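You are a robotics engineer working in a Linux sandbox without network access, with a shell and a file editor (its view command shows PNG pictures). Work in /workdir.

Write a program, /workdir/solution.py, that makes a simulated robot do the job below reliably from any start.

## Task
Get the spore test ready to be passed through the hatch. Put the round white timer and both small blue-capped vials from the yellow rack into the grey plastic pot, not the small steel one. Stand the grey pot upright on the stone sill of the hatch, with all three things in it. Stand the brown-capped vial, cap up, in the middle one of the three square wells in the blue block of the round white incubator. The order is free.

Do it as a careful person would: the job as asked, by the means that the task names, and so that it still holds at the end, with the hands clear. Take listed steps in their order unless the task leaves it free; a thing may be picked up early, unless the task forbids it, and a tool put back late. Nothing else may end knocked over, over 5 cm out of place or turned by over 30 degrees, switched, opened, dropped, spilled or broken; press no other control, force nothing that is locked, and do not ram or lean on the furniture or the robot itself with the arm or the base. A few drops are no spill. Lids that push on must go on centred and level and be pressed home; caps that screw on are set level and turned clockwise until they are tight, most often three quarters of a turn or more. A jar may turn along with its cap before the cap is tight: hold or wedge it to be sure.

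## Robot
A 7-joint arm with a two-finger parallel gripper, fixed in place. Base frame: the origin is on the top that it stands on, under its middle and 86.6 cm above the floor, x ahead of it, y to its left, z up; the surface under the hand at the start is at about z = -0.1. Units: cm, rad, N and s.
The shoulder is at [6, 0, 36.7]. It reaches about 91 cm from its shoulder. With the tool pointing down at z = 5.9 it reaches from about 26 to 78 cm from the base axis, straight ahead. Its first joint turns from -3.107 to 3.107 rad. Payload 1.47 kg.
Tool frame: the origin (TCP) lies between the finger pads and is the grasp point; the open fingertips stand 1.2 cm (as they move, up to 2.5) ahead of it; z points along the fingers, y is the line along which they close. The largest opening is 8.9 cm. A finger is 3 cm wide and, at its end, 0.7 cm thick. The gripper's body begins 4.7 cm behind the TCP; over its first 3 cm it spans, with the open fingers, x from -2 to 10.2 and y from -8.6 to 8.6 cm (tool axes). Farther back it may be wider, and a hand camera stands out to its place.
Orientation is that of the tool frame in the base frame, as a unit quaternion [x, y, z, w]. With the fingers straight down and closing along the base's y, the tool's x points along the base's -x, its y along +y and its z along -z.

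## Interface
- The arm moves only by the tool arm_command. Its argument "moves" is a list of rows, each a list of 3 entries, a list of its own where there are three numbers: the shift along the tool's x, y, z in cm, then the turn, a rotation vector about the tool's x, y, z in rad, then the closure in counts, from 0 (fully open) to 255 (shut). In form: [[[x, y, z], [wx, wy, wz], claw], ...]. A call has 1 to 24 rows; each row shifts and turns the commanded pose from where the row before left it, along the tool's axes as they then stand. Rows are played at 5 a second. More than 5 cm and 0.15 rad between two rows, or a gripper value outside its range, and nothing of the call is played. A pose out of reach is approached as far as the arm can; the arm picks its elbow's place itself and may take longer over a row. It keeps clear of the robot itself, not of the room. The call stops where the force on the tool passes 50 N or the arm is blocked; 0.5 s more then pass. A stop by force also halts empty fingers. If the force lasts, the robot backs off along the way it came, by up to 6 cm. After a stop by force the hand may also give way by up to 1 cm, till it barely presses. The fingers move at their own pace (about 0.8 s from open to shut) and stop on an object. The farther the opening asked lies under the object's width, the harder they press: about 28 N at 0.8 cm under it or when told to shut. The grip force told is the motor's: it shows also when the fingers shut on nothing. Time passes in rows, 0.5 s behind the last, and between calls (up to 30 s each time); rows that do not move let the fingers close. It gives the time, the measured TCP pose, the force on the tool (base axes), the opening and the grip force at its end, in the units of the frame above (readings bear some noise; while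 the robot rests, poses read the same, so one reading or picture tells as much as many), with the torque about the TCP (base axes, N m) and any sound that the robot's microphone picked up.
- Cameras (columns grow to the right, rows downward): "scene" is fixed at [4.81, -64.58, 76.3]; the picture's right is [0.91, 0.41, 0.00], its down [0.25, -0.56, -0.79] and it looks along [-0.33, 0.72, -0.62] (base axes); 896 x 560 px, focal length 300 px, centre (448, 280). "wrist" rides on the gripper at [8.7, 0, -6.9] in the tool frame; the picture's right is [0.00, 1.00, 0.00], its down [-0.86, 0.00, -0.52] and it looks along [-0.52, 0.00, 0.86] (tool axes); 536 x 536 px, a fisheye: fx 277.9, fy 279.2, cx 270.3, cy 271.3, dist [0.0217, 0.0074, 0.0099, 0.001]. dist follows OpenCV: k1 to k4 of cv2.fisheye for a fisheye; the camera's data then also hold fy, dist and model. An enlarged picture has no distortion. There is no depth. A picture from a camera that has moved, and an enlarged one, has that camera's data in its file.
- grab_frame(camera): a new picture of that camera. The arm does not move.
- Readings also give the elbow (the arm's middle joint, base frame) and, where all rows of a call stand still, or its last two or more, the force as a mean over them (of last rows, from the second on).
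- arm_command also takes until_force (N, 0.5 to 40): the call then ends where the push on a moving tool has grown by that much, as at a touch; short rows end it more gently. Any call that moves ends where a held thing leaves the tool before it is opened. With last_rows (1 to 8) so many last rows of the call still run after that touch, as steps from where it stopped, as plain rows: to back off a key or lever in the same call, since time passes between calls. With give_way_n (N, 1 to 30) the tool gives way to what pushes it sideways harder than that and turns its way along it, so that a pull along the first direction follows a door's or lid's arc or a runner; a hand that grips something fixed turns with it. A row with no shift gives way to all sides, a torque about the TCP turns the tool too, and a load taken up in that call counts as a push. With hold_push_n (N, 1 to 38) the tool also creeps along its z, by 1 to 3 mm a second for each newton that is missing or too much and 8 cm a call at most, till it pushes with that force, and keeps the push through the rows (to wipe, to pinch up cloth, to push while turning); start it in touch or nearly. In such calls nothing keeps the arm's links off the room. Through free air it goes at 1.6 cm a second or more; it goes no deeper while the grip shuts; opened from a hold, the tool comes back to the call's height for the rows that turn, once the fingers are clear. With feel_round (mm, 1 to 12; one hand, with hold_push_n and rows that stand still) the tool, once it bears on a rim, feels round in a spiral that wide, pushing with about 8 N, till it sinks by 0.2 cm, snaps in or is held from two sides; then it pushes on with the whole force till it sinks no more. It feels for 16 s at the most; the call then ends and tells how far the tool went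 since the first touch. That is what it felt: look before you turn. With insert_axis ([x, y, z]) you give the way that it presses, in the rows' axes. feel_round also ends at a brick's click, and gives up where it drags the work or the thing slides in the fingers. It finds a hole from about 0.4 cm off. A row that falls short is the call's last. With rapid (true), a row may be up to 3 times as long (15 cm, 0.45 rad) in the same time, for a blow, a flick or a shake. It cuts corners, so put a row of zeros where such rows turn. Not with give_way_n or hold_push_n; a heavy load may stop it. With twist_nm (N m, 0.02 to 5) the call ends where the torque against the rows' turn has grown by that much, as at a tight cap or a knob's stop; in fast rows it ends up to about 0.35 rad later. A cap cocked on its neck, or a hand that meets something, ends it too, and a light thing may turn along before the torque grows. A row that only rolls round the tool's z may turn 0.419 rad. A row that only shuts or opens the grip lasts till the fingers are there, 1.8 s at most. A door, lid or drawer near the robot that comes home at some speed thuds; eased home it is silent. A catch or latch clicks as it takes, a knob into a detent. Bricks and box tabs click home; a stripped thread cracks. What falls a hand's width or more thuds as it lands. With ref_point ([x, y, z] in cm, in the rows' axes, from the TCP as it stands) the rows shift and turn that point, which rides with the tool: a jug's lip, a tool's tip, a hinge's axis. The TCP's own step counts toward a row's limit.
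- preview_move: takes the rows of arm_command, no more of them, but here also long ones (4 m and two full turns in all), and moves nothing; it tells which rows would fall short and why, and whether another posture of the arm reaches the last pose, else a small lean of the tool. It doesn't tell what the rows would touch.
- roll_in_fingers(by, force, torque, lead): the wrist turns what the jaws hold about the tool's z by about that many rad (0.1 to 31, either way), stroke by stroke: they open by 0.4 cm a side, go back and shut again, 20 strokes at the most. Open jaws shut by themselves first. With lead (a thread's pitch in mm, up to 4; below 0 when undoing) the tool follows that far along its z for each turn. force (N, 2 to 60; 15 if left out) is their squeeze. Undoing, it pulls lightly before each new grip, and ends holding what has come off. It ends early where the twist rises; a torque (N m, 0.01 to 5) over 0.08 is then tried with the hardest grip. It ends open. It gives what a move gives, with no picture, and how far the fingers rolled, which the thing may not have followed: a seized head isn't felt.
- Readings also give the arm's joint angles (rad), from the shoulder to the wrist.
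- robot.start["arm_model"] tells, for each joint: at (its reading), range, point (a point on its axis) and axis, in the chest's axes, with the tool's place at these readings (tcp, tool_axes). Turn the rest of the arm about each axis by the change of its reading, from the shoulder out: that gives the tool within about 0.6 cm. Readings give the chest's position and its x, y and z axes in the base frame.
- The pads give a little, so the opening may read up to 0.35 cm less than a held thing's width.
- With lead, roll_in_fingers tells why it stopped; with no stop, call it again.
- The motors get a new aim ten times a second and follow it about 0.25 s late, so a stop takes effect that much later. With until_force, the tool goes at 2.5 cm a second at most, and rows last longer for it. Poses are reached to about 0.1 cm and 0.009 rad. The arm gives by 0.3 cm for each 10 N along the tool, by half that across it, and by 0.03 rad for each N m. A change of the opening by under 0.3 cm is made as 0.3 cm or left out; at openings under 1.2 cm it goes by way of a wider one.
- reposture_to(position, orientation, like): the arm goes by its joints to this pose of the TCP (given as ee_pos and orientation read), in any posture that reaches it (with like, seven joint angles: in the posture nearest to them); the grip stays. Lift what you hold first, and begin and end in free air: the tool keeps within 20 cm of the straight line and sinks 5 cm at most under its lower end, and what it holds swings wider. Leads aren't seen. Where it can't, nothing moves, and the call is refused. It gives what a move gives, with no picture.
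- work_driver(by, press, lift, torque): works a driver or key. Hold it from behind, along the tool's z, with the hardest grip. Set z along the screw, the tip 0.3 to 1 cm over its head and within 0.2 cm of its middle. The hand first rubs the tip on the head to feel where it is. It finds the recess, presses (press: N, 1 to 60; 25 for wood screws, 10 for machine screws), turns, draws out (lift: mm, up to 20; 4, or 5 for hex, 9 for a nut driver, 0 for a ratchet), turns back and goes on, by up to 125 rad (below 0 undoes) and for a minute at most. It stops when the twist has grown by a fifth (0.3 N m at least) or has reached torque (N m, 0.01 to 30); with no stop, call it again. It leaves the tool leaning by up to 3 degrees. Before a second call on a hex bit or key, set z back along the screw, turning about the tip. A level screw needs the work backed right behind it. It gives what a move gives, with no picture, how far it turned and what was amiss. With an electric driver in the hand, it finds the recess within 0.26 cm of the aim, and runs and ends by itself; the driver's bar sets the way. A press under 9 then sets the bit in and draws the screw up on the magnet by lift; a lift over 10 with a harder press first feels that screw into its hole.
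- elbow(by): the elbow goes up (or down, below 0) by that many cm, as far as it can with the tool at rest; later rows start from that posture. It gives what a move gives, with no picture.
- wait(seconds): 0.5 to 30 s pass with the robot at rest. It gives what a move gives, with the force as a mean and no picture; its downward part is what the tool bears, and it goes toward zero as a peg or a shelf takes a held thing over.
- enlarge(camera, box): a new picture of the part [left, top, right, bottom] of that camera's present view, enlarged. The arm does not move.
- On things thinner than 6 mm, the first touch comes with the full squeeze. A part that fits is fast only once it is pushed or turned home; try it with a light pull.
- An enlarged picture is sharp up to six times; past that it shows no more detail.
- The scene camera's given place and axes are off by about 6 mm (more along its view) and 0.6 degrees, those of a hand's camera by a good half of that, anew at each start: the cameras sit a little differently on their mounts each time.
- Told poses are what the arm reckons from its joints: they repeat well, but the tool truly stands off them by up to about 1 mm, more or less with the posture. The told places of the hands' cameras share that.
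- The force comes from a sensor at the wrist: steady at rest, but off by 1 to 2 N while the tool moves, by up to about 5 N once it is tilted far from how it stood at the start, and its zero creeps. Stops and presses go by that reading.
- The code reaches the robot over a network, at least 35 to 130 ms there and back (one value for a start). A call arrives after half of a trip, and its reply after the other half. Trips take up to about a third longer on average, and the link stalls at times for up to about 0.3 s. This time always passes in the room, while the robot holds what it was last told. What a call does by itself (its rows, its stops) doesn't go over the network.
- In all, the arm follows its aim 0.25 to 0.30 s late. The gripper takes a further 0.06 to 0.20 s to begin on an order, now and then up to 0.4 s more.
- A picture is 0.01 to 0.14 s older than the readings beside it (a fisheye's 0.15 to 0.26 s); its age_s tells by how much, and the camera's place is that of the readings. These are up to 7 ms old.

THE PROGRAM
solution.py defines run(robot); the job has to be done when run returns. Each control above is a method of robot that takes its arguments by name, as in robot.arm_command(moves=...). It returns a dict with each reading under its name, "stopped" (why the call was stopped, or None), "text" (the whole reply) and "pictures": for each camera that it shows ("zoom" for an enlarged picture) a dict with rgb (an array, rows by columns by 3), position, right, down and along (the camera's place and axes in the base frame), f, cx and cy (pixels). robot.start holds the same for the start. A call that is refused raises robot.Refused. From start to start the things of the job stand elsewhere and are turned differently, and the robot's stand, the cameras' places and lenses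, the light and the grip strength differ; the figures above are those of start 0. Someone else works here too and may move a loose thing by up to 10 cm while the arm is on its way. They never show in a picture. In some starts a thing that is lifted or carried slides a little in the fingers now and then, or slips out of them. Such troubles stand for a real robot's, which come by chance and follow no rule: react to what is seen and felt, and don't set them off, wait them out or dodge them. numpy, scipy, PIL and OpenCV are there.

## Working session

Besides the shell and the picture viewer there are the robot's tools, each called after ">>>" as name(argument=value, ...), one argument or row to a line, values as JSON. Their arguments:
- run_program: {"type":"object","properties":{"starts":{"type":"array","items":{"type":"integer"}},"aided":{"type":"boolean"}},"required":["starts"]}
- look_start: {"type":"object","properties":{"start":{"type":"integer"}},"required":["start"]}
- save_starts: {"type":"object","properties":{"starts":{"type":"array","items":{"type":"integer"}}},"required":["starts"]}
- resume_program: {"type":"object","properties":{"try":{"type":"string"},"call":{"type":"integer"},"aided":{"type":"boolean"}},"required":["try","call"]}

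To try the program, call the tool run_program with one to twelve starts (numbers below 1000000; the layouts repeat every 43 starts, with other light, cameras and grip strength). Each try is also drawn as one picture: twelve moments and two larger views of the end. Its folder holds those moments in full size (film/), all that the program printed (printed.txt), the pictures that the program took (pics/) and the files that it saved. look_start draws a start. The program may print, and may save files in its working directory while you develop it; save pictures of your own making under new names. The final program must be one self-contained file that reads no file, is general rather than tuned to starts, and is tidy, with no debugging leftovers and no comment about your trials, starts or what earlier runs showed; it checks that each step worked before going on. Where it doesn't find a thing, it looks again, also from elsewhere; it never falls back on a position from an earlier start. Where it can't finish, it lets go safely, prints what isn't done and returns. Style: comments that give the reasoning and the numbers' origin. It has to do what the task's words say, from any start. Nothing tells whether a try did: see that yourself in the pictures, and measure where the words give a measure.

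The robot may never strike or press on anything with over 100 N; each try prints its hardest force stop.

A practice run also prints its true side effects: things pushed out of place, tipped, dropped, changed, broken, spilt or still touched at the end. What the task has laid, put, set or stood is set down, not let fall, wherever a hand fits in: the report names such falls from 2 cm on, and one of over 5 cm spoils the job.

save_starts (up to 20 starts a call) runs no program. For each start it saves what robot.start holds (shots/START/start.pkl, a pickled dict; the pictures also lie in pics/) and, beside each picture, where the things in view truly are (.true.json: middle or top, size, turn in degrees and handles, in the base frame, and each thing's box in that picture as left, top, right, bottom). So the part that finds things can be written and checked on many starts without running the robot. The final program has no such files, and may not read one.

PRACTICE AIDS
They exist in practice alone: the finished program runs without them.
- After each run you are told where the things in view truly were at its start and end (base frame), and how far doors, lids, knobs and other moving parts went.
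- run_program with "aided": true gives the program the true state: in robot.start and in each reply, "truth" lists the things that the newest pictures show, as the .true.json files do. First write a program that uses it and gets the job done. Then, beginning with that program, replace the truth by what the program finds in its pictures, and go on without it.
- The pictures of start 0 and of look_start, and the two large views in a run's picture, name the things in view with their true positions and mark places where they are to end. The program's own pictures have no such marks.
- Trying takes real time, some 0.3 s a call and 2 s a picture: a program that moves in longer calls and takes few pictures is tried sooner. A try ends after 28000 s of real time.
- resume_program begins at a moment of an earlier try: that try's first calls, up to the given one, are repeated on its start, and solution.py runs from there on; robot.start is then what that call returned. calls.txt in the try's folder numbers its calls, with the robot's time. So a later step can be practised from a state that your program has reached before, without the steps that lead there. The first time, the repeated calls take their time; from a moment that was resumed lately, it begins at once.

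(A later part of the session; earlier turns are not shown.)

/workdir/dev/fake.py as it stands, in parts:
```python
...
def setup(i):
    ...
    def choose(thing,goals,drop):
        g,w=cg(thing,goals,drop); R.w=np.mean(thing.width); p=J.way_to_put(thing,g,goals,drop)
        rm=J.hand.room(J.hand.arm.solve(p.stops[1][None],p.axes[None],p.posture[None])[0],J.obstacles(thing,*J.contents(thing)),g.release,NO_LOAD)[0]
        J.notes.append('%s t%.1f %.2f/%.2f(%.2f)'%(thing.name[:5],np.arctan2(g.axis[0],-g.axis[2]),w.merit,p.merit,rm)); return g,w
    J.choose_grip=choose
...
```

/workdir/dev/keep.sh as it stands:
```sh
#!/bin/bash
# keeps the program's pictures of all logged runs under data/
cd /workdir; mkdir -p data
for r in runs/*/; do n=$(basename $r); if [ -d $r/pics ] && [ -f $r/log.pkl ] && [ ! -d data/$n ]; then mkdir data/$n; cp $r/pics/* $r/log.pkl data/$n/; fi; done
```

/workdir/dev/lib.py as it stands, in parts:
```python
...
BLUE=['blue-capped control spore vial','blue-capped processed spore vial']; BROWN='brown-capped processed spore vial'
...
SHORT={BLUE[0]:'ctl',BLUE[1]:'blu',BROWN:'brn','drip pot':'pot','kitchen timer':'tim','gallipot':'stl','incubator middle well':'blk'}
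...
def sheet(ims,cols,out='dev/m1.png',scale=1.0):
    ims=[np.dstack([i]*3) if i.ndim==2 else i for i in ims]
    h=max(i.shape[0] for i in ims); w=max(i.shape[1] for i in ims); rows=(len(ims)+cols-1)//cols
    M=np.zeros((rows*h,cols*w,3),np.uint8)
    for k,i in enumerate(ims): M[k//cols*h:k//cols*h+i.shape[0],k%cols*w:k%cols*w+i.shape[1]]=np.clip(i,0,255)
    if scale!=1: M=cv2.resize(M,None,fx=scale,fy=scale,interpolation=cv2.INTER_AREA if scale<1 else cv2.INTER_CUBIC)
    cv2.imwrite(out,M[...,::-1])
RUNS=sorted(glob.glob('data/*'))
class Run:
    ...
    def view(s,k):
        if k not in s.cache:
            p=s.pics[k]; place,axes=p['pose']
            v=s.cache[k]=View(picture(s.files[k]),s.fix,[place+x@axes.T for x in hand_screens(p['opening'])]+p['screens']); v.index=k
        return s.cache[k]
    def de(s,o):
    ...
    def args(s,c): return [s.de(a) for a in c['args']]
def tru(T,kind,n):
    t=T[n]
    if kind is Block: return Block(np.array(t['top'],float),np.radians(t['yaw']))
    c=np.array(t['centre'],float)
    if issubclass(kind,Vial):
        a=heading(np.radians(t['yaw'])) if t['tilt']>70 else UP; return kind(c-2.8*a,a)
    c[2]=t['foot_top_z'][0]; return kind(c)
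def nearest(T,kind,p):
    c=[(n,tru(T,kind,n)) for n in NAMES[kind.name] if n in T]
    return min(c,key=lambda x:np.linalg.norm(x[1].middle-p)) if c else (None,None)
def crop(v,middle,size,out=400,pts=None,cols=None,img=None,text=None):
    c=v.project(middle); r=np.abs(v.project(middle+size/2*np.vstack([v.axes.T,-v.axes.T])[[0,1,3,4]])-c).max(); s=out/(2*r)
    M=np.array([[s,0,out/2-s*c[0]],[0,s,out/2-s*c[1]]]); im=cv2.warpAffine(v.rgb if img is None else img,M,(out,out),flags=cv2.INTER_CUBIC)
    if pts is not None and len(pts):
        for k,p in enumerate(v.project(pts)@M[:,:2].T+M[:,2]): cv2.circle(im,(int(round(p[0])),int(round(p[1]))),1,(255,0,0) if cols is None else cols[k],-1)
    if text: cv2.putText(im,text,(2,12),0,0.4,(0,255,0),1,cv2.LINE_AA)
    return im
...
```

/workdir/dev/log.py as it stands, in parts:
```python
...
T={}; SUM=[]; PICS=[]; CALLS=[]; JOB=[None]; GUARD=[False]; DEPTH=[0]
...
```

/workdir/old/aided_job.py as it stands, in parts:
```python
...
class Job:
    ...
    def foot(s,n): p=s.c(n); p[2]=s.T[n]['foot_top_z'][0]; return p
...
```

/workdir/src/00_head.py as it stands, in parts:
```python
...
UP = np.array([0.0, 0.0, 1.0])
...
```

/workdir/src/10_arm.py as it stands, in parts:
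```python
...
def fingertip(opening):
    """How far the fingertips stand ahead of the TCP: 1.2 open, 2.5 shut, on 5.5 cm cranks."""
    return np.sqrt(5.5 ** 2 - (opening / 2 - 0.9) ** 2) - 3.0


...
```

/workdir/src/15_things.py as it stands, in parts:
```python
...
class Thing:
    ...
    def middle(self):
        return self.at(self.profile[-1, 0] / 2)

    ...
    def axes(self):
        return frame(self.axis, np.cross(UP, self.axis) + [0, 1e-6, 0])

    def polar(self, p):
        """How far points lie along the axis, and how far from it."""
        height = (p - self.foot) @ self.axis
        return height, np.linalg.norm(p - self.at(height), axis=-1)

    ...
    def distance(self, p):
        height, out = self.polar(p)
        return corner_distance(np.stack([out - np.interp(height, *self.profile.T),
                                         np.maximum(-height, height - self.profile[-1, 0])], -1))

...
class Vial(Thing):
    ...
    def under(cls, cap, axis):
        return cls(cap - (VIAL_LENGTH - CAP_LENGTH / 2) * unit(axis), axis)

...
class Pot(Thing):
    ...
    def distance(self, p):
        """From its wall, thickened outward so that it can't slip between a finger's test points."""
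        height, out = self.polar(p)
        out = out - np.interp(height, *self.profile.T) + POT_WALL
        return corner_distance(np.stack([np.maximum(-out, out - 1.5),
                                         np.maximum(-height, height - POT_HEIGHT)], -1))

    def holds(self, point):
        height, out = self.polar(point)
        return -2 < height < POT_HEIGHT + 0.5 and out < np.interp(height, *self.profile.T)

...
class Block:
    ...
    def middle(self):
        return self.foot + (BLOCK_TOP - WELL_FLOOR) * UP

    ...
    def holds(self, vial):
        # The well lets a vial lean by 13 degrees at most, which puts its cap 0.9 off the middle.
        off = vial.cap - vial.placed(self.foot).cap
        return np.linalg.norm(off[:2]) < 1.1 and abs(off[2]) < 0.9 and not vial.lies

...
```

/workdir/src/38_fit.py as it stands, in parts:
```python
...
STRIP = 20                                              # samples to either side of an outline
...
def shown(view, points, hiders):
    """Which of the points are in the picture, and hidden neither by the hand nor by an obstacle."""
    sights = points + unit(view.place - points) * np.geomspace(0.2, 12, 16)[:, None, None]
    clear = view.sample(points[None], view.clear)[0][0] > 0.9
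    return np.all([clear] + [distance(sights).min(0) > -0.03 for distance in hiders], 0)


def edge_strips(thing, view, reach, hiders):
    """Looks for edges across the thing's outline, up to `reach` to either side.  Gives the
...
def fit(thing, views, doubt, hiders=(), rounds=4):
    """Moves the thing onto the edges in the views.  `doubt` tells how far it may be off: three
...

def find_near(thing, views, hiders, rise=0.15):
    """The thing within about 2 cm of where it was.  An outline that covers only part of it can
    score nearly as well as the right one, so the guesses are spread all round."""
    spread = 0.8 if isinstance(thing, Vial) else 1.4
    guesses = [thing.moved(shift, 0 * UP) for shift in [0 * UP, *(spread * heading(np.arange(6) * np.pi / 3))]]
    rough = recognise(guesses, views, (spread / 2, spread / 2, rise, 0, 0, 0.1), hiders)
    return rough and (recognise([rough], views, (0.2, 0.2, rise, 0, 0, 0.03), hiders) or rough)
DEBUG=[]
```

>>> run_program(
  starts=[37,38,39,40,41,44,45,46,47,48,49,50],
  aided=true,
)

```text
start 37: the program ran to its end; ended at 330 s after 205 calls; force stops 0; side effects: none; picture: runs/016_start37/film.png
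truly, at the start (base frame, cm): kitchen timer middle [26.8, -5.1, 1.3], turned -60.0 degrees; drip pot middle [46.5, -7.7, 2.6], turned -92.0 degrees; blue-capped control spore vial middle [34.8, -38.0, 3.0], turned -45.0 degrees; blue-capped processed spore vial middle [37.8, -40.9, 3.0], turned -45.0 degrees; hatch sill top [39.5, 27.8, 7.4], turned -45.0 degrees; brown-capped processed spore vial middle [31.8, -35.0, 3.0], turned -45.0 degrees; incubator middle well top [68.9, -49.2, 3.6], turned -45.0 degrees; dial middle [26.8, -5.1, 4.3], turned to 0.0 degrees (shut 0.0, open 355.0)
truly, at the end (base frame, cm): kitchen timer middle [55.4, 11.9, 9.5], turned -147.0 degrees; drip pot middle [54.9, 11.2, 10.4], turned -97.0 degrees; blue-capped processed spore vial middle [51.4, 8.6, 10.6], turned 171.0 degrees; hatch sill top [39.5, 27.8, 7.4], turned -45.0 degrees; brown-capped processed spore vial middle [68.8, -49.0, 6.4], turned -27.0 degrees; incubator middle well top [68.9, -49.2, 3.6], turned -45.0 degrees; vial rack middle [36.3, -39.4, 1.1], turned -45.0 degrees; gallipot middle [58.2, -27.3, 1.8], turned -45.0 degrees
truly, parts that move: dial turns from 0 (shut) to 355 (open) degrees: 0 at the start, 0 to 0 on the way, 0 at the end
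  MISS find_nea  drip pot 7 [-0.03 -0.14 -0.36]
  MISS find_nea carry brown-capped p 17 [-0.16 -0.17 -0.27]
  MISS find_nea put drip pot 20 [ 0.03 -0.14 -0.35]
  MISS find_nea take blue-capped pr 23 [-0.21 -0.09 -0.27]
  MISS find_nea put drip pot 24 [-0.03 -0.19 -0.49]
  MISS find_nea carry blue-capped pr 25 [-0.08 -0.24 -0.32]
  MISS find_nea put drip pot 28 [ 0.06 -0.05 -0.55]
  MISS find_nea carry blue-capped co 29 [ 0.02 -0.17 -0.35]
  MISS find_nea take drip pot 30 [-0.08 -0.32 -0.15]
  MISS find_nea take drip pot 31 [-0.18 -0.28 -0.15]
   ! kitchen timer moved 1.0 t=241.9 call 149 [46.8, -7.7, 1.8] 1
  MISS fit_vial  brown-capped p 42 [-0.24 -0.33 -0.21]
brown 1.19 dz0.07; timer 6.12 dz0.37; blue- 1.19 dz0.59; blue- 1.19 dz0.59; grey  0.28 dz-0.15; end t 330.3 calls 204 pics 47 cpu 26

start 38: the program ran to its end; ended at 308 s after 205 calls; force stops 0; side effects: none; picture: runs/016_start38/film.png
truly, at the start (base frame, cm): kitchen timer middle [21.5, -5.2, 0.8], turned -134.0 degrees; drip pot middle [37.5, 1.8, 2.1], turned 148.0 degrees; blue-capped control spore vial middle [36.6, -32.2, 2.5], turned -44.0 degrees; blue-capped processed spore vial middle [39.6, -35.1, 2.5], turned -44.0 degrees; hatch sill top [40.4, 33.6, 6.9], turned -44.0 degrees; brown-capped processed spore vial middle [33.6, -29.3, 2.5], turned -44.0 degrees; incubator middle well top [70.8, -43.0, 3.1], turned -44.0 degrees; dial middle [21.5, -5.2, 3.9], turned to 0.0 degrees (shut 0.0, open 355.0); vial rack middle [38.1, -33.7, 0.6], turned -44.0 degrees; gallipot middle [59.8, -21.2, 1.3], turned -44.0 degrees
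truly, at the end (base frame, cm): drip pot middle [56.3, 17.6, 9.9], turned 120.0 degrees; hatch sill top [40.4, 33.6, 6.9], turned -44.0 degrees; brown-capped processed spore vial middle [70.8, -43.0, 5.9], turned -29.0 degrees; incubator middle well top [70.8, -43.0, 3.1], turned -44.0 degrees; vial rack middle [38.1, -33.7, 0.6], turned -44.0 degrees; gallipot middle [59.8, -21.2, 1.3], turned -44.0 degrees
truly, parts that move: dial turns from 0 (shut) to 355 (open) degrees: 0 at the start, 0 to 0 on the way, 0 at the end
brown 1.23 dz-0.01; timer 6.12 dz0.30; blue- 1.23 dz0.16; blue- 1.23 dz0.85; grey  0.91 dz-0.03; end t 308.5 calls 204 pics 47 cpu 26

start 39: the program ran to its end; ended at 412 s after 268 calls; force stops 0; side effects: none; picture: runs/016_start39/film.png
truly, at the start (base frame, cm): kitchen timer middle [15.8, -22.3, 1.1], turned -47.0 degrees; drip pot middle [34.2, -1.5, 2.4], turned 15.0 degrees; blue-capped control spore vial middle [42.5, -30.4, 2.7], turned -38.0 degrees; blue-capped processed spore vial middle [45.8, -33.0, 2.7], turned -38.0 degrees; hatch sill top [39.7, 35.4, 7.1], turned -38.0 degrees; brown-capped processed spore vial middle [39.2, -27.8, 2.7], turned -38.0 degrees; incubator middle well top [77.6, -37.6, 3.3], turned -38.0 degrees; vial rack middle [44.2, -31.7, 0.8], turned -38.0 degrees; dial middle [15.8, -22.3, 4.1], turned to 0.0 degrees (shut 0.0, open 355.0); gallipot middle [64.5, -17.1, 1.6], turned -38.0 degrees
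truly, at the end (base frame, cm): drip pot middle [56.5, 20.7, 10.2], turned -23.0 degrees; hatch sill top [39.7, 35.4, 7.1], turned -38.0 degrees; brown-capped processed spore vial middle [77.6, -37.7, 6.1], turned -4.0 degrees; incubator middle well top [77.6, -37.6, 3.3], turned -38.0 degrees; vial rack middle [44.2, -31.7, 0.8], turned -38.0 degrees; gallipot middle [64.5, -17.1, 1.6], turned -38.0 degrees
truly, parts that move: dial turns from 0 (shut) to 355 (open) degrees: 0 at the start, 0 to 0.1 on the way, 0 at the end
   [reposture_to] call 86 t=138.1 the held thing left the tool; the commanded pose i [0.4, 0.6, 0.2] []
Looking again: a move didn't get there (the held thing left the tool; the commanded pose is now the measured one).
   ! kitchen timer moved 0.9 t=331.1 call 213 [32.9, -2.3, 1.5] 0
   ! drip pot moved 0.7 t=331.1 call 213 [34.1, -2.1, 2.4] 0
brown 1.25 dz0.06; timer 6.04 dz6.60; timer 6.12 dz0.20; blue- 1.25 dz0.76; blue- 1.25 dz0.53; grey  0.30 dz0.18; end t 411.7 calls 267 pics 65 cpu 36

start 40: the program ran to its end; ended at 388 s after 240 calls; force stops 0; side effects: none; picture: runs/016_start40/film.png
truly, at the start (base frame, cm): kitchen timer middle [9.3, -20.5, 0.9], turned -126.0 degrees; drip pot middle [26.0, -4.3, 2.2], turned 88.0 degrees; blue-capped control spore vial middle [35.3, -37.9, 2.6], turned -42.0 degrees; blue-capped processed spore vial middle [38.4, -40.7, 2.6], turned -42.0 degrees; hatch sill top [36.7, 28.0, 7.0], turned -42.0 degrees; brown-capped processed spore vial middle [32.2, -35.1, 2.6], turned -42.0 degrees; incubator middle well top [69.9, -47.4, 3.2], turned -42.0 degrees; gallipot middle [58.1, -26.1, 1.4], turned -42.0 degrees
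truly, at the end (base frame, cm): kitchen timer middle [52.8, 14.6, 9.1], turned -148.0 degrees; drip pot middle [52.7, 13.2, 10.0], turned -10.0 degrees; brown-capped processed spore vial middle [69.7, -47.4, 6.0], turned -9.0 degrees; incubator middle well top [69.9, -47.4, 3.2], turned -42.0 degrees; vial rack middle [36.9, -39.3, 0.7], turned -42.0 degrees; gallipot middle [58.1, -26.1, 1.4], turned -42.0 degrees
truly, parts that move: dial turns from 0 (shut) to 355 (open) degrees: 0 at the start, 0 to 0 on the way, 0 at the end
  MISS find_nea carry blue-capped co 29 none
Looking again: the blue-capped vial isn't where it was.
   ! kitchen timer moved 0.8 t=297.4 call 185 [24.3, -5.1, 1.3] 0
brown 1.15 dz0.21; timer 6.19 dz0.37; blue- 1.23 dz0.26; blue- 1.15 dz0.64; grey  0.49 dz-0.12; end t 388.4 calls 240 pics 59 cpu 32

start 41: the program ran to its end; ended at 318 s after 203 calls; force stops 0; side effects: none; picture: runs/016_start41/film.png
truly, at the start (base frame, cm): kitchen timer middle [37.2, -23.7, 1.3], turned 71.0 degrees; drip pot middle [42.7, -6.2, 2.6], turned 82.0 degrees; blue-capped control spore vial middle [38.8, -36.9, 3.0], turned -41.0 degrees; blue-capped processed spore vial middle [42.0, -39.6, 3.0], turned -41.0 degrees; hatch sill top [38.7, 29.0, 7.4], turned -41.0 degrees; brown-capped processed spore vial middle [35.6, -34.2, 3.0], turned -41.0 degrees; incubator middle well top [73.6, -45.6, 3.6], turned -41.0 degrees; vial rack middle [40.4, -38.3, 1.1], turned -41.0 degrees; dial middle [37.2, -23.7, 4.4], turned to 0.0 degrees (shut 0.0, open 355.0)
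truly, at the end (base frame, cm): kitchen timer middle [54.1, 14.7, 9.5], turned 58.0 degrees; drip pot middle [55.0, 13.9, 10.4], turned 41.0 degrees; blue-capped control spore vial middle [56.8, 12.4, 9.1], turned -54.0 degrees; hatch sill top [38.7, 29.0, 7.4], turned -41.0 degrees; brown-capped processed spore vial middle [73.5, -45.6, 6.4], turned -26.0 degrees; incubator middle well top [73.6, -45.6, 3.6], turned -41.0 degrees; vial rack middle [40.4, -38.3, 1.1], turned -41.0 degrees; gallipot middle [61.3, -24.6, 1.8], turned -41.0 degrees
truly, parts that move: dial turns from 0 (shut) to 355 (open) degrees: 0 at the start, 0 to 0.1 on the way, 0.1 at the end
brown 1.23 dz0.10; timer 6.16 dz0.22; blue- 1.23 dz0.23; blue- 1.23 dz0.45; grey  0.75 dz-0.14; end t 318.2 calls 202 pics 47 cpu 28

start 44: the program ran to its end; ended at 384 s after 240 calls; force stops 0; side effects: none; picture: runs/016_start44/film.png
truly, at the start (base frame, cm): kitchen timer middle [10.9, -41.4, 1.6], turned 53.0 degrees; drip pot middle [30.3, -5.6, 2.9], turned -143.0 degrees; blue-capped control spore vial middle [29.2, -39.6, 3.3], turned -46.0 degrees; blue-capped processed spore vial middle [32.1, -42.6, 3.3], turned -46.0 degrees; hatch sill top [35.7, 26.0, 7.7], turned -46.0 degrees; brown-capped processed spore vial middle [26.3, -36.5, 3.3], turned -46.0 degrees; incubator middle well top [62.9, -51.8, 3.9], turned -46.0 degrees; gallipot middle [52.8, -29.6, 2.1], turned -46.0 degrees; vial rack middle [30.6, -41.1, 1.4], turned -46.0 degrees
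truly, at the end (base frame, cm): kitchen timer middle [50.5, 11.0, 9.8], turned 42.0 degrees; drip pot middle [50.4, 9.6, 10.7], turned 116.0 degrees; brown-capped processed spore vial middle [62.8, -51.7, 6.7], turned -27.0 degrees; incubator middle well top [62.9, -51.8, 3.9], turned -46.0 degrees; vial rack middle [30.6, -41.1, 1.4], turned -46.0 degrees; gallipot middle [52.8, -29.6, 2.1], turned -46.0 degrees
truly, parts that move: dial turns from 0 (shut) to 355 (open) degrees: 0 at the start, 0 to 0 on the way, 0 at the end
  MISS find_nea carry blue-capped co 29 none
Looking again: the blue-capped vial isn't where it was.
brown 1.20 dz0.17; timer 6.19 dz0.44; blue- 1.20 dz0.24; blue- 1.20 dz0.68; grey  0.76 dz-0.07; end t 383.6 calls 240 pics 59 cpu 37

start 45: the program ran to its end; ended at 314 s after 200 calls; force stops 0; side effects: none; picture: runs/016_start45/film.png
truly, at the start (base frame, cm): kitchen timer middle [22.6, -24.6, 0.8], turned -151.0 degrees; drip pot middle [21.4, 12.0, 2.2], turned -21.0 degrees; blue-capped control spore vial middle [50.7, -11.4, 2.5], turned -5.0 degrees; blue-capped processed spore vial middle [54.9, -11.8, 2.5], turned -5.0 degrees; hatch sill top [12.3, 42.1, 6.9], turned -5.0 degrees; brown-capped processed spore vial middle [46.6, -11.1, 2.5], turned -5.0 degrees; incubator middle well top [84.1, 1.7, 3.1], turned -5.0 degrees; dial middle [22.6, -24.6, 3.9], turned to 0.0 degrees (shut 0.0, open 355.0); vial rack middle [52.8, -11.6, 0.6], turned -5.0 degrees
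truly, at the end (base frame, cm): drip pot middle [34.4, 39.1, 10.0], turned -61.0 degrees; hatch sill top [12.3, 42.1, 6.9], turned -5.0 degrees; brown-capped processed spore vial middle [84.0, 1.7, 5.9], turned 10.0 degrees; incubator middle well top [84.1, 1.7, 3.1], turned -5.0 degrees; vial rack middle [52.8, -11.6, 0.6], turned -5.0 degrees; gallipot middle [61.9, 11.7, 1.3], turned -5.0 degrees
truly, parts that move: dial turns from 0 (shut) to 355 (open) degrees: 0 at the start, 0 to 0 on the way, 0 at the end; sealer jaw turns from 0 (shut) to 36 (open) degrees: 36 at the start, 36 to 36 on the way, 36 at the end
  MISS find_nea put drip pot 28 [-0.56 -0.09 -0.28]
   ! kitchen timer moved 0.9 t=228.5 call 145 [20.3, 10.5, 1.3] 1
brown 1.20 dz0.07; timer 6.19 dz0.29; blue- 1.20 dz0.32; blue- 1.20 dz1.13; grey  0.68 dz-0.23; end t 313.7 calls 200 pics 47 cpu 27

start 46: the program ran to its end; ended at 318 s after 201 calls; force stops 0; side effects: none; picture: runs/016_start46/film.png
truly, at the start (base frame, cm): kitchen timer middle [22.2, -7.7, 1.1], turned -133.0 degrees; drip pot middle [52.7, 10.4, 2.4], turned -5.0 degrees; blue-capped control spore vial middle [58.4, -7.5, 2.8], turned 2.0 degrees; blue-capped processed spore vial middle [62.6, -7.4, 2.8], turned 2.0 degrees; hatch sill top [14.2, 41.3, 7.2], turned 2.0 degrees; brown-capped processed spore vial middle [54.2, -7.6, 2.8], turned 2.0 degrees; incubator middle well top [90.1, 9.4, 3.4], turned 2.0 degrees; hatch right bolt middle [53.7, 31.2, 56.6], slid to 0.0 (shut 0.0, open 4.0); dial middle [22.2, -7.7, 4.1], turned to 0.0 degrees (shut 0.0, open 355.0)
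truly, at the end (base frame, cm): drip pot middle [36.4, 40.8, 10.2], turned -20.0 degrees; blue-capped control spore vial middle [39.7, 38.1, 10.4], turned 167.0 degrees; hatch sill top [14.2, 41.3, 7.2], turned 2.0 degrees; brown-capped processed spore vial middle [90.0, 9.2, 6.2], turned 22.0 degrees; incubator middle well top [90.1, 9.4, 3.4], turned 2.0 degrees; vial rack middle [60.5, -7.4, 0.9], turned 2.0 degrees; gallipot middle [66.9, 16.7, 1.6], turned 2.0 degrees
truly, parts that move: hatch right bolt slides from 0 (shut) to 40 (open) mm: 0 at the start, 0 to 0 on the way, 0 at the end; dial turns from 0 (shut) to 355 (open) degrees: 0 at the start, 0 to 0.5 on the way, 0.5 at the end
  MISS find_nea put drip pot 24 [ 0.04  0.13 -0.41]
  MISS find_nea put drip pot 28 [ 0.    0.12 -0.37]
brown 1.18 dz0.11; timer 6.16 dz0.29; blue- 1.18 dz0.31; blue- 1.25 dz0.78; grey  0.80 dz-0.09; end t 318.4 calls 200 pics 47 cpu 26

start 47: the program ran to its end; ended at 417 s after 262 calls; force stops 0; side effects: none; picture: runs/016_start47/film.png
truly, at the start (base frame, cm): kitchen timer middle [28.0, -13.0, 0.8], turned 117.0 degrees; drip pot middle [48.0, -13.2, 2.1], turned -18.0 degrees; blue-capped control spore vial middle [35.5, -38.0, 2.5], turned -43.0 degrees; blue-capped processed spore vial middle [38.6, -40.9, 2.5], turned -43.0 degrees; hatch sill top [38.7, 27.8, 6.9], turned -43.0 degrees; brown-capped processed spore vial middle [32.5, -35.1, 2.5], turned -43.0 degrees; incubator middle well top [69.8, -48.4, 3.1], turned -43.0 degrees; dial middle [28.0, -13.0, 3.9], turned to 0.0 degrees (shut 0.0, open 355.0); vial rack middle [37.1, -39.4, 0.6], turned -43.0 degrees; gallipot middle [58.6, -26.8, 1.3], turned -43.0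 degrees
truly, at the end (base frame, cm): kitchen timer middle [53.2, 12.7, 9.0], turned 120.0 degrees; drip pot middle [54.3, 11.8, 9.9], turned -33.0 degrees; hatch sill top [38.7, 27.8, 6.9], turned -43.0 degrees; brown-capped processed spore vial middle [69.8, -48.5, 5.9], turned -10.0 degrees; incubator middle well top [69.8, -48.4, 3.1], turned -43.0 degrees; vial rack middle [37.1, -39.4, 0.6], turned -43.0 degrees; gallipot middle [58.6, -26.8, 1.3], turned -43.0 degrees
truly, parts that move: dial turns from 0 (shut) to 355 (open) degrees: 0 at the start, 0 to 0.3 on the way, 0.3 at the end
  MISS find_nea  drip pot 7 [ 0.02  0.14 -0.32]
   ! kitchen timer moved 7.6 t=130.4 call 79 [20.6, -14.5, 0.8] 0
Looking again: the timer isn't where it was.
  MISS find_nea put drip pot 43 [ 0.01  0.19 -0.51]
brown 1.15 dz0.10; timer 6.19 dz0.20; blue- 1.24 dz0.18; blue- 1.15 dz0.64; grey  0.88 dz-0.15; end t 416.5 calls 262 pics 65 cpu 38

start 48: the program ran to its end; ended at 310 s after 200 calls; force stops 0; side effects: none; picture: runs/016_start48/film.png
truly, at the start (base frame, cm): kitchen timer middle [17.6, -41.6, 1.6], turned 144.0 degrees; drip pot middle [36.9, -12.1, 2.9], turned 147.0 degrees; blue-capped control spore vial middle [34.6, -40.8, 3.3], turned -45.0 degrees; blue-capped processed spore vial middle [37.6, -43.8, 3.3], turned -45.0 degrees; hatch sill top [39.2, 24.9, 7.7], turned -45.0 degrees; brown-capped processed spore vial middle [31.6, -37.9, 3.3], turned -45.0 degrees; incubator middle well top [68.7, -52.0, 3.9], turned -45.0 degrees; dial middle [17.6, -41.6, 4.7], turned to 0.0 degrees (shut 0.0, open 355.0); vial rack middle [36.1, -42.3, 1.4], turned -45.0 degrees; gallipot middle [58.0, -30.2, 2.1], turned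 -45.0 degrees
truly, at the end (base frame, cm): drip pot middle [54.2, 9.0, 10.7], turned 127.0 degrees; hatch sill top [39.2, 24.9, 7.7], turned -45.0 degrees; brown-capped processed spore vial middle [68.6, -52.1, 6.7], turned -22.0 degrees; incubator middle well top [68.7, -52.0, 3.9], turned -45.0 degrees; vial rack middle [36.1, -42.3, 1.4], turned -45.0 degrees; gallipot middle [58.0, -30.2, 2.1], turned -45.0 degrees
truly, parts that move: dial turns from 0 (shut) to 355 (open) degrees: 0 at the start, 0 to 0 on the way, 0 at the end
  MISS find_nea put drip pot 24 [ 0.02 -0.02 -0.47]
  MISS find_nea take drip pot 30 [-0.37  0.43 -0.4 ]
  MISS find_nea take drip pot 31 [-0.36  0.23 -0.09]
   ! kitchen timer moved 1.3 t=229.3 call 147 [34.6, -11.7, 2.0] 0
   ! drip pot moved 1.0 t=229.3 call 147 [35.9, -12.1, 2.9] 0
brown 1.15 dz0.03; timer 6.21 dz0.18; blue- 1.22 dz0.51; blue- 1.25 dz0.57; grey  0.32 dz-0.14; end t 309.6 calls 200 pics 47 cpu 26

start 49: the program ran to its end; ended at 314 s after 201 calls; force stops 0; side effects: none; picture: runs/016_start49/film.png
truly, at the start (base frame, cm): kitchen timer middle [12.4, -16.5, 1.1], turned -98.0 degrees; drip pot middle [34.9, -6.6, 2.4], turned 140.0 degrees; blue-capped control spore vial middle [38.4, -37.9, 2.8], turned -45.0 degrees; blue-capped processed spore vial middle [41.4, -40.8, 2.8], turned -45.0 degrees; hatch sill top [43.0, 27.9, 7.2], turned -45.0 degrees; brown-capped processed spore vial middle [35.4, -34.9, 2.8], turned -45.0 degrees; incubator middle well top [72.5, -49.0, 3.4], turned -45.0 degrees; dial middle [12.4, -16.5, 4.2], turned to 0.0 degrees (shut 0.0, open 355.0); vial rack middle [39.9, -39.3, 0.9], turned -45.0 degrees
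truly, at the end (base frame, cm): kitchen timer middle [57.1, 11.9, 9.3], turned -65.0 degrees; drip pot middle [58.2, 11.2, 10.2], turned 97.0 degrees; blue-capped control spore vial middle [59.9, 7.9, 10.4], turned -33.0 degrees; hatch sill top [43.0, 27.9, 7.2], turned -45.0 degrees; brown-capped processed spore vial middle [72.4, -49.0, 6.2], turned -30.0 degrees; incubator middle well top [72.5, -49.0, 3.4], turned -45.0 degrees; vial rack middle [39.9, -39.3, 0.9], turned -45.0 degrees; gallipot middle [61.7, -27.2, 1.6], turned -45.0 degrees
truly, parts that move: dial turns from 0 (shut) to 355 (open) degrees: 0 at the start, 0 to 0 on the way, 0 at the end
brown 1.24 dz0.07; timer 6.17 dz0.24; blue- 1.24 dz0.47; blue- 1.21 dz0.52; grey  0.28 dz-0.11; end t 313.7 calls 201 pics 47 cpu 26

start 50: the program ran to its end; ended at 322 s after 201 calls; force stops 0; side effects: none; picture: runs/016_start50/film.png
truly, at the start (base frame, cm): kitchen timer middle [13.3, -21.6, 1.3], turned 53.0 degrees; drip pot middle [37.5, 13.6, 2.6], turned 156.0 degrees; blue-capped control spore vial middle [52.7, -9.7, 3.0], turned 2.0 degrees; blue-capped processed spore vial middle [56.9, -9.5, 3.0], turned 2.0 degrees; hatch sill top [7.8, 38.6, 7.4], turned 2.0 degrees; brown-capped processed spore vial middle [48.5, -9.9, 3.0], turned 2.0 degrees; incubator middle well top [84.1, 7.6, 3.6], turned 2.0 degrees; gallipot middle [60.8, 14.7, 1.8], turned 2.0 degrees; vial rack middle [54.8, -9.6, 1.1], turned 2.0 degrees
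truly, at the end (base frame, cm): kitchen timer middle [28.9, 40.0, 9.5], turned 74.0 degrees; drip pot middle [29.8, 38.9, 10.4], turned 72.0 degrees; hatch sill top [7.8, 38.6, 7.4], turned 2.0 degrees; brown-capped processed spore vial middle [84.0, 7.6, 6.4], turned 21.0 degrees; incubator middle well top [84.1, 7.6, 3.6], turned 2.0 degrees; vial rack middle [54.8, -9.6, 1.1], turned 2.0 degrees; gallipot middle [60.8, 14.7, 1.8], turned 2.0 degrees
truly, parts that move: dial turns from 0 (shut) to 355 (open) degrees: 0 at the start, 0 to 0.4 on the way, 0.3 at the end; sealer jaw turns from 0 (shut) to 36 (open) degrees: 36 at the start, 36 to 36 on the way, 36 at the end
  MISS fit_vial  brown-capped p 10 [0.18 0.02 0.43]
  MISS find_nea take brown-capped p 14 [-0.04  0.09  0.43]
brown 1.16 dz0.42; timer 6.20 dz0.09; blue- 1.20 dz0.16; blue- 1.16 dz0.56; grey  0.80 dz0.06; end t 322.1 calls 201 pics 47 cpu 28
```

```bash
cd /workdir && dev/keep.sh; cat > /tmp/a.py <<'EOF'
exec(open('/workdir/dev/lib.py').read())
for d in RUNS[2:]:
    R=Run(d); T=R.calls[8]['truth']; z=T['drip pot']['foot_top_z'][0]; s='%s dz %.2f |'%(R.name,R.hatch.corner[2]-z)
    for c in R.calls[2:9]:
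        r=R.de(c['result'])
        if r: n,t=nearest(c['truth'],type(r),r.middle); s+=' %s %+.2f'%(SHORT[n],r.middle[2]-t.middle[2])
    ks=[k for k,p in enumerate(R.pics) if 'shelve' in p['stack']]
    a,b=R.pics[ks[-2]],R.pics[ks[-1]]
    pa=(np.array(a['truth']['drip pot']['centre'])-a['pose'][0])@a['pose'][1]; pb=(np.array(b['truth']['drip pot']['centre'])-b['pose'][0])@b['pose'][1]-6*UP
    sg=[1,np.sign(pa[1]),1]
    print(s,'| pot in tool',pa*sg,(pb-pa)*sg,'tilt %.2f'%a['pose'][1][2,0],[(a['truth'][n]['tilt'],b['truth'][n]['tilt']) for n in BLUE])
EOF
OMP_NUM_THREADS=1 python /tmp/a.py
```

```text
015_24 dz -0.05 | blk +0.02 pot -0.01 tim +0.00 stl -0.27 blk -0.04 pot -0.17 tim +0.04 | pot in tool [0.   5.24 4.08] [ 0.35 -0.25  0.2 ] tilt 0.00 [(88, 88), (15, 16)]
015_25 dz 0.01 | blk +0.08 pot +0.08 tim +0.09 stl +0.02 blk +0.02 pot -0.11 tim +0.10 | pot in tool [0.   5.18 4.13] [-0.11 -0.18 -0.01] tilt -0.00 [(0, 0), (0, 0)]
015_27 dz -0.00 | blk +0.11 pot +0.04 tim +0.10 stl -0.10 blk +0.01 pot -0.14 tim +0.05 | pot in tool [0.01 5.26 4.09] [ 0.5  -0.42 -0.08] tilt 0.00 [(0, 93), (0, 88)]
015_28 dz 0.02 | blk +0.08 pot +0.06 tim -0.02 stl -0.14 blk +0.03 pot -0.20 tim +0.09 | pot in tool [0.02 5.15 4.12] [-0.14 -0.25 -0.12] tilt 0.00 [(0, 88), (0, 0)]
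015_29 dz 0.00 | blk +0.06 pot +0.09 tim +0.08 stl -0.06 blk +0.06 pot -0.17 tim +0.14 | pot in tool [0.04 5.25 4.12] [-0.68 -0.37 -0.13] tilt -0.00 [(0, 88), (0, 97)]
015_31 dz 0.01 | blk +0.09 pot +0.12 tim +0.31 stl +0.05 blk +0.07 pot -0.06 tim +0.31 | pot in tool [0.01 5.3  4.1 ] [-0.19 -0.32 -0.06] tilt 0.00 [(0, 88), (0, 88)]
015_32 dz -0.07 | blk -0.01 pot -0.01 tim +0.02 stl -0.21 blk -0.05 pot -0.16 tim +0.09 | pot in tool [0.01 5.21 4.  ] [-0.45 -0.28 -0.05] tilt -0.00 [(0, 88), (0, 88)]
015_33 dz -0.04 | blk +0.04 pot -0.17 tim -0.06 stl -0.11 blk +0.06 pot -0.19 tim +0.05 | pot in tool [0.04 5.18 4.1 ] [-0.4  -0.28  0.2 ] tilt -0.00 [(0, 88), (0, 88)]
015_34 dz -0.03 | blk +0.04 pot +0.01 tim +0.11 stl -0.15 blk -0.05 pot -0.19 tim +0.18 | pot in tool [0.02 5.2  4.16] [-0.16 -0.29 -0.09] tilt -0.00 [(0, 88), (0, 75)]
015_35 dz -0.02 | blk +0.05 pot -0.02 tim -0.01 stl -0.12 blk -0.01 pot -0.19 tim +0.11 | pot in tool [0.02 5.17 3.98] [ 0.35 -0.35 -0.05] tilt -0.00 [(0, 19), (0, 88)]
015_36 dz -0.05 | blk +0.03 pot -0.02 tim +0.00 stl -0.13 blk -0.13 pot -0.15 tim +0.04 | pot in tool [-0.04  5.18  4.13] [ 0.71 -0.41 -0.08] tilt -0.00 [(0, 88), (0, 104)]
015_5 dz -0.02 | blk +0.08 pot -0.05 tim +0.03 stl -0.15 blk -0.07 pot -0.11 tim -0.01 | pot in tool [0.03 5.19 4.04] [-0.39 -0.27 -0.06] tilt 0.00 [(0, 75), (0, 88)]
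016_37 dz -0.15 | blk -0.10 pot -0.16 tim -0.10 stl -0.25 blk -0.29 pot -0.36 tim -0.05 | pot in tool [-0.23  5.47  3.82] [ 0.51 -0.57 -0.07] tilt 0.00 [(0, 88), (0, 19)]
016_38 dz -0.07 | blk -0.06 pot -0.08 tim +0.06 stl -0.20 blk -0.06 pot -0.12 tim +0.11 | pot in tool [0.16 5.22 3.99] [-0.12 -0.21 -0.03] tilt -0.00 [(0, 88), (0, 88)]
016_39 dz 0.00 | blk +0.04 pot +0.03 tim -0.01 stl -0.15 blk +0.06 pot -0.06 tim +0.12 | pot in tool [0.01 5.28 3.94] [-0.5  -0.42  0.14] tilt -0.00 [(0, 88), (0, 88)]
016_40 dz 0.03 | blk +0.10 pot +0.03 tim +0.08 stl -0.06 blk +0.01 pot -0.20 tim +0.13 | pot in tool [-0.08  5.33  3.99] [-0.4  -0.55 -0.13] tilt 0.01 [(0, 88), (0, 74)]
016_41 dz 0.02 | blk +0.05 pot +0.05 tim +0.01 stl -0.13 blk +0.02 pot -0.04 tim +0.09 | pot in tool [0.01 5.22 3.98] [-0.26 -0.25 -0.  ] tilt -0.00 [(0, 74), (88, 88)]
016_44 dz -0.03 | blk +0.01 pot -0.00 tim -0.05 stl -0.18 blk -0.02 pot -0.22 tim +0.12 | pot in tool [0.09 5.33 4.04] [-0.35 -0.33 -0.1 ] tilt -0.00 [(0, 88), (0, 88)]
016_45 dz 0.00 | blk +0.06 pot +0.04 tim -0.01 stl -0.12 blk +0.02 pot -0.25 tim -0.01 | pot in tool [0.14 5.29 3.76] [-0.46 -0.32 -0.1 ] tilt 0.00 [(0, 74), (0, 88)]
016_46 dz -0.06 | blk +0.02 pot -0.04 tim +0.11 stl -0.12 blk -0.04 pot -0.16 tim +0.04 | pot in tool [-0.01  5.27  3.9 ] [-0.12 -0.32 -0.03] tilt -0.01 [(0, 16), (0, 88)]
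016_47 dz -0.13 | blk -0.05 pot -0.07 tim -0.01 stl -0.22 blk -0.30 pot -0.32 tim -0.03 | pot in tool [-0.01  5.23  3.79] [ 0.13 -0.26 -0.04] tilt -0.00 [(0, 88), (0, 54)]
016_48 dz -0.02 | blk +0.05 pot -0.05 tim -0.08 stl -0.20 blk -0.06 pot -0.16 tim -0.10 | pot in tool [0.36 4.81 3.86] [-0.88  0.12 -0.06] tilt -0.00 [(0, 88), (0, 79)]
016_49 dz -0.03 | blk +0.05 pot -0.00 tim -0.00 stl -0.10 blk -0.08 pot -0.11 tim +0.03 | pot in tool [0.08 5.38 3.99] [-0.1  -0.44 -0.14] tilt -0.00 [(0, 0), (0, 88)]
016_50 dz -0.03 | blk +0.03 pot +0.01 tim -0.07 stl -0.16 blk +0.14 pot -0.07 tim -0.07 | pot in tool [-0.06  5.26  4.06] [-0.11 -0.25 -0.01] tilt -0.00 [(0, 88), (0, 75)]
```

```bash
cd /workdir && cat > /tmp/a.py <<'EOF'
exec(open('/workdir/dev/lib.py').read())
ims=[]
for d in ['016_start45','016_start40','016_start38','016_start39','016_start44','016_start46']:
    R=Run(d); ks=[k for k,p in enumerate(R.pics) if 'pack' in p['stack'] and p['stack'][3] in('put',) and p['held'][0].startswith('blue')]
    for k in ks:
        a,b=R.pics[k],R.pics[k+1]; place,axes=b['pose']; place=place-6*UP; T=a['truth']; pot=tru(T,Pot,'drip pot'); tim=tru(T,Timer,'kitchen timer')
        P=np.array([(x,s*(0.6+y),fingertip(1.2)-bk) for bk,th in ((0,.7),(.6,.7),(1.2,.7),(2.4,1.1)) for x in np.linspace(-1.5,1.5,9) for y in (0,th) for s in(-1,1)])@axes.T+place
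        oth=[tru(T,BlueVial,n) for n in BLUE if T[n]['centre'][2]<5 and pot.holds(np.array(T[n]['centre']))]
        me=[n for n in BLUE if T[n]['centre'][2]>5][0]; foot=np.array(T[me]['centre'])-2.8*UP+place-a['pose'][0]
        print(d[9:],'tilt %.2f'%axes[2,0],'gaps pot %.2f timer %.2f'%(pot.distance(P).min(),tim.distance(P).min()),['vial %.2f'%o.distance(P).min() for o in oth],'foot r %.2f h %.2f'%pot.polar(foot)[::-1],'after',[(b['truth'][n]['tilt'],round(b['truth'][n]['centre'][2]-2.8-pot.foot[2],2).item()) for n in BLUE])
    ims+=[crop(R.view(k),pot.middle,16,310),cv2.resize(R.view(k+1).rgb,(310,310))]
sheet(ims,4)
EOF
OMP_NUM_THREADS=1 python /tmp/a.py
```

```text
45 tilt 0.00 gaps pot 0.28 timer 0.01 [] foot r 3.55 h 0.41 after [(0, 0.6), (0, 0.4)]
45 tilt -0.30 gaps pot 0.82 timer 0.34 ['vial 0.45'] foot r 3.45 h 1.31 after [(0, 0.4), (0, 0.4)]
40 tilt 0.00 gaps pot 0.23 timer 0.16 [] foot r 3.41 h 0.36 after [(0, 0.6), (0, 0.4)]
40 tilt 0.00 gaps pot 0.34 timer 0.24 ['vial 0.40'] foot r 3.54 h 0.79 after [(0, 0.4), (0, 0.4)]
38 tilt 0.56 gaps pot 0.48 timer -0.01 [] foot r 3.26 h 0.35 after [(0, 0.6), (0, 0.4)]
38 tilt 0.56 gaps pot 0.12 timer 1.64 ['vial 0.91'] foot r 4.10 h 1.04 after [(0, 0.4), (0, 0.4)]
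39 tilt 0.56 gaps pot 0.07 timer 1.46 [] foot r 4.02 h 1.11 after [(0, 0.6), (0, 0.4)]
39 tilt 0.30 gaps pot 0.37 timer 0.18 ['vial 0.05'] foot r 3.41 h 0.93 after [(0, 0.4), (0, 0.4)]
44 tilt 0.00 gaps pot 0.36 timer 0.08 [] foot r 3.42 h 0.35 after [(0, 0.6), (0, 0.4)]
44 tilt 0.00 gaps pot 0.42 timer 0.13 ['vial 0.26'] foot r 3.47 h 0.72 after [(0, 0.4), (0, 0.4)]
46 tilt 0.56 gaps pot 0.32 timer 0.49 [] foot r 3.65 h 0.55 after [(0, 0.4), (0, 0.6)]
46 tilt 0.57 gaps pot 0.11 timer 1.27 ['vial 0.86'] foot r 3.98 h 0.92 after [(0, 0.4), (0, 0.4)]
```

View /workdir/dev/m1.png

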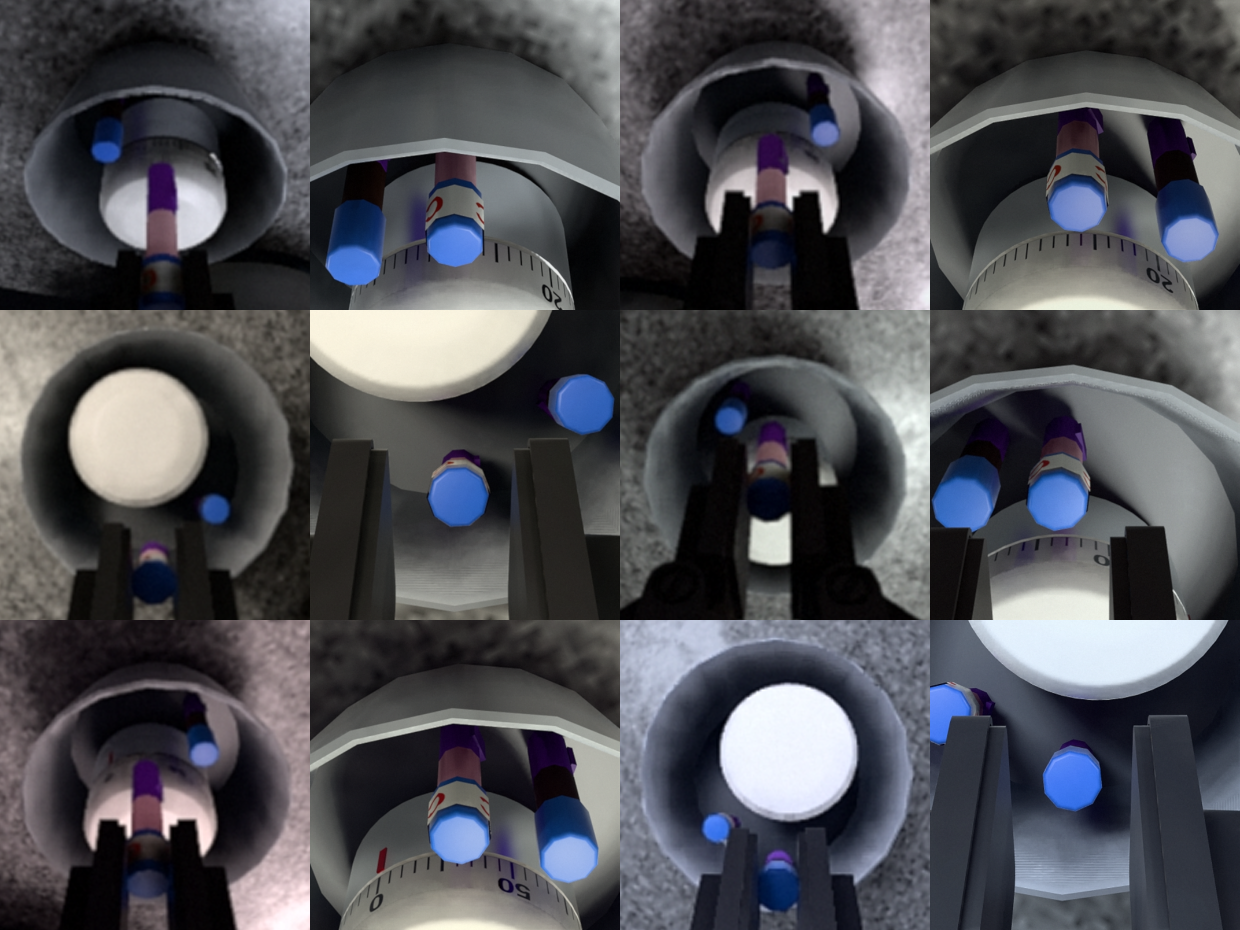

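```bash
cd /workdir && cat > dev/v3.py <<'EOF'
exec(open('/workdir/dev/lib.py').read())
ims=[]
for x in sys.argv[1:]:
    rn,i=x.split(':'); R=Run(rn.replace('_','_start')); c=R.calls[int(i)]; a=R.args(c); DEBUG.clear(); F=globals()[c['name']](*a)
    print(x,c['name'],' '.join('%.2f/%.2f'%d for d in DEBUG))
    if c['name']=='find_near': g,views,hid=a[:3]
    elif c['name']=='fit_vial': g,views,hid=a[0].under(a[2],UP),a[1],a[4]
    else: g,views,hid=F or a[0](0*UP),a[1],a[3]
    t=nearest(c['truth'],type(g),g.middle)[1] if c['truth'] else F or g
    views=sorted(views,key=lambda v:np.linalg.norm(v.place-t.middle)-100*shown(v,t.middle[None],[])[0])
    for v in views[:2]:
        for G in (F or g,t):
            G,sc=fit(G,views,(0.03,0.03,0.03,0,0,0) if G is not t else (0.15,0.15,0.15,0,0,0),hid); pts,_,e=edge_strips(G,v,0.03,hid+[G.distance]*isinstance(G,Vial)); cols=[(int(255*(1-x)),int(255*x),0) for x in e[:,STRIP]]
            img=np.uint8(v.rgb*(0.5+0.5*v.clear[...,None]))
            ims.append(crop(v,t.cap if isinstance(t,Vial) else t.middle,5 if isinstance(t,Vial) else 16,310,pts,cols,img=img,text=x+' %.2f'%sc))
sheet(ims,4)
EOF
OMP_NUM_THREADS=1 python dev/v3.py 016_40:29 016_44:29 016_50:10
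```

```text
016_40:29 find_near 0.54/0.25 0.32/0.25 0.32/0.00 0.30/0.00 0.36/0.12 0.35/0.12 0.36/0.00
016_44:29 find_near 0.61/0.25 0.32/0.50 0.29/0.00 0.32/0.00 0.61/0.25 0.36/0.00 0.36/0.00
016_50:10 fit_vial 0.40/1.00 0.51/0.57 0.35/1.00
```

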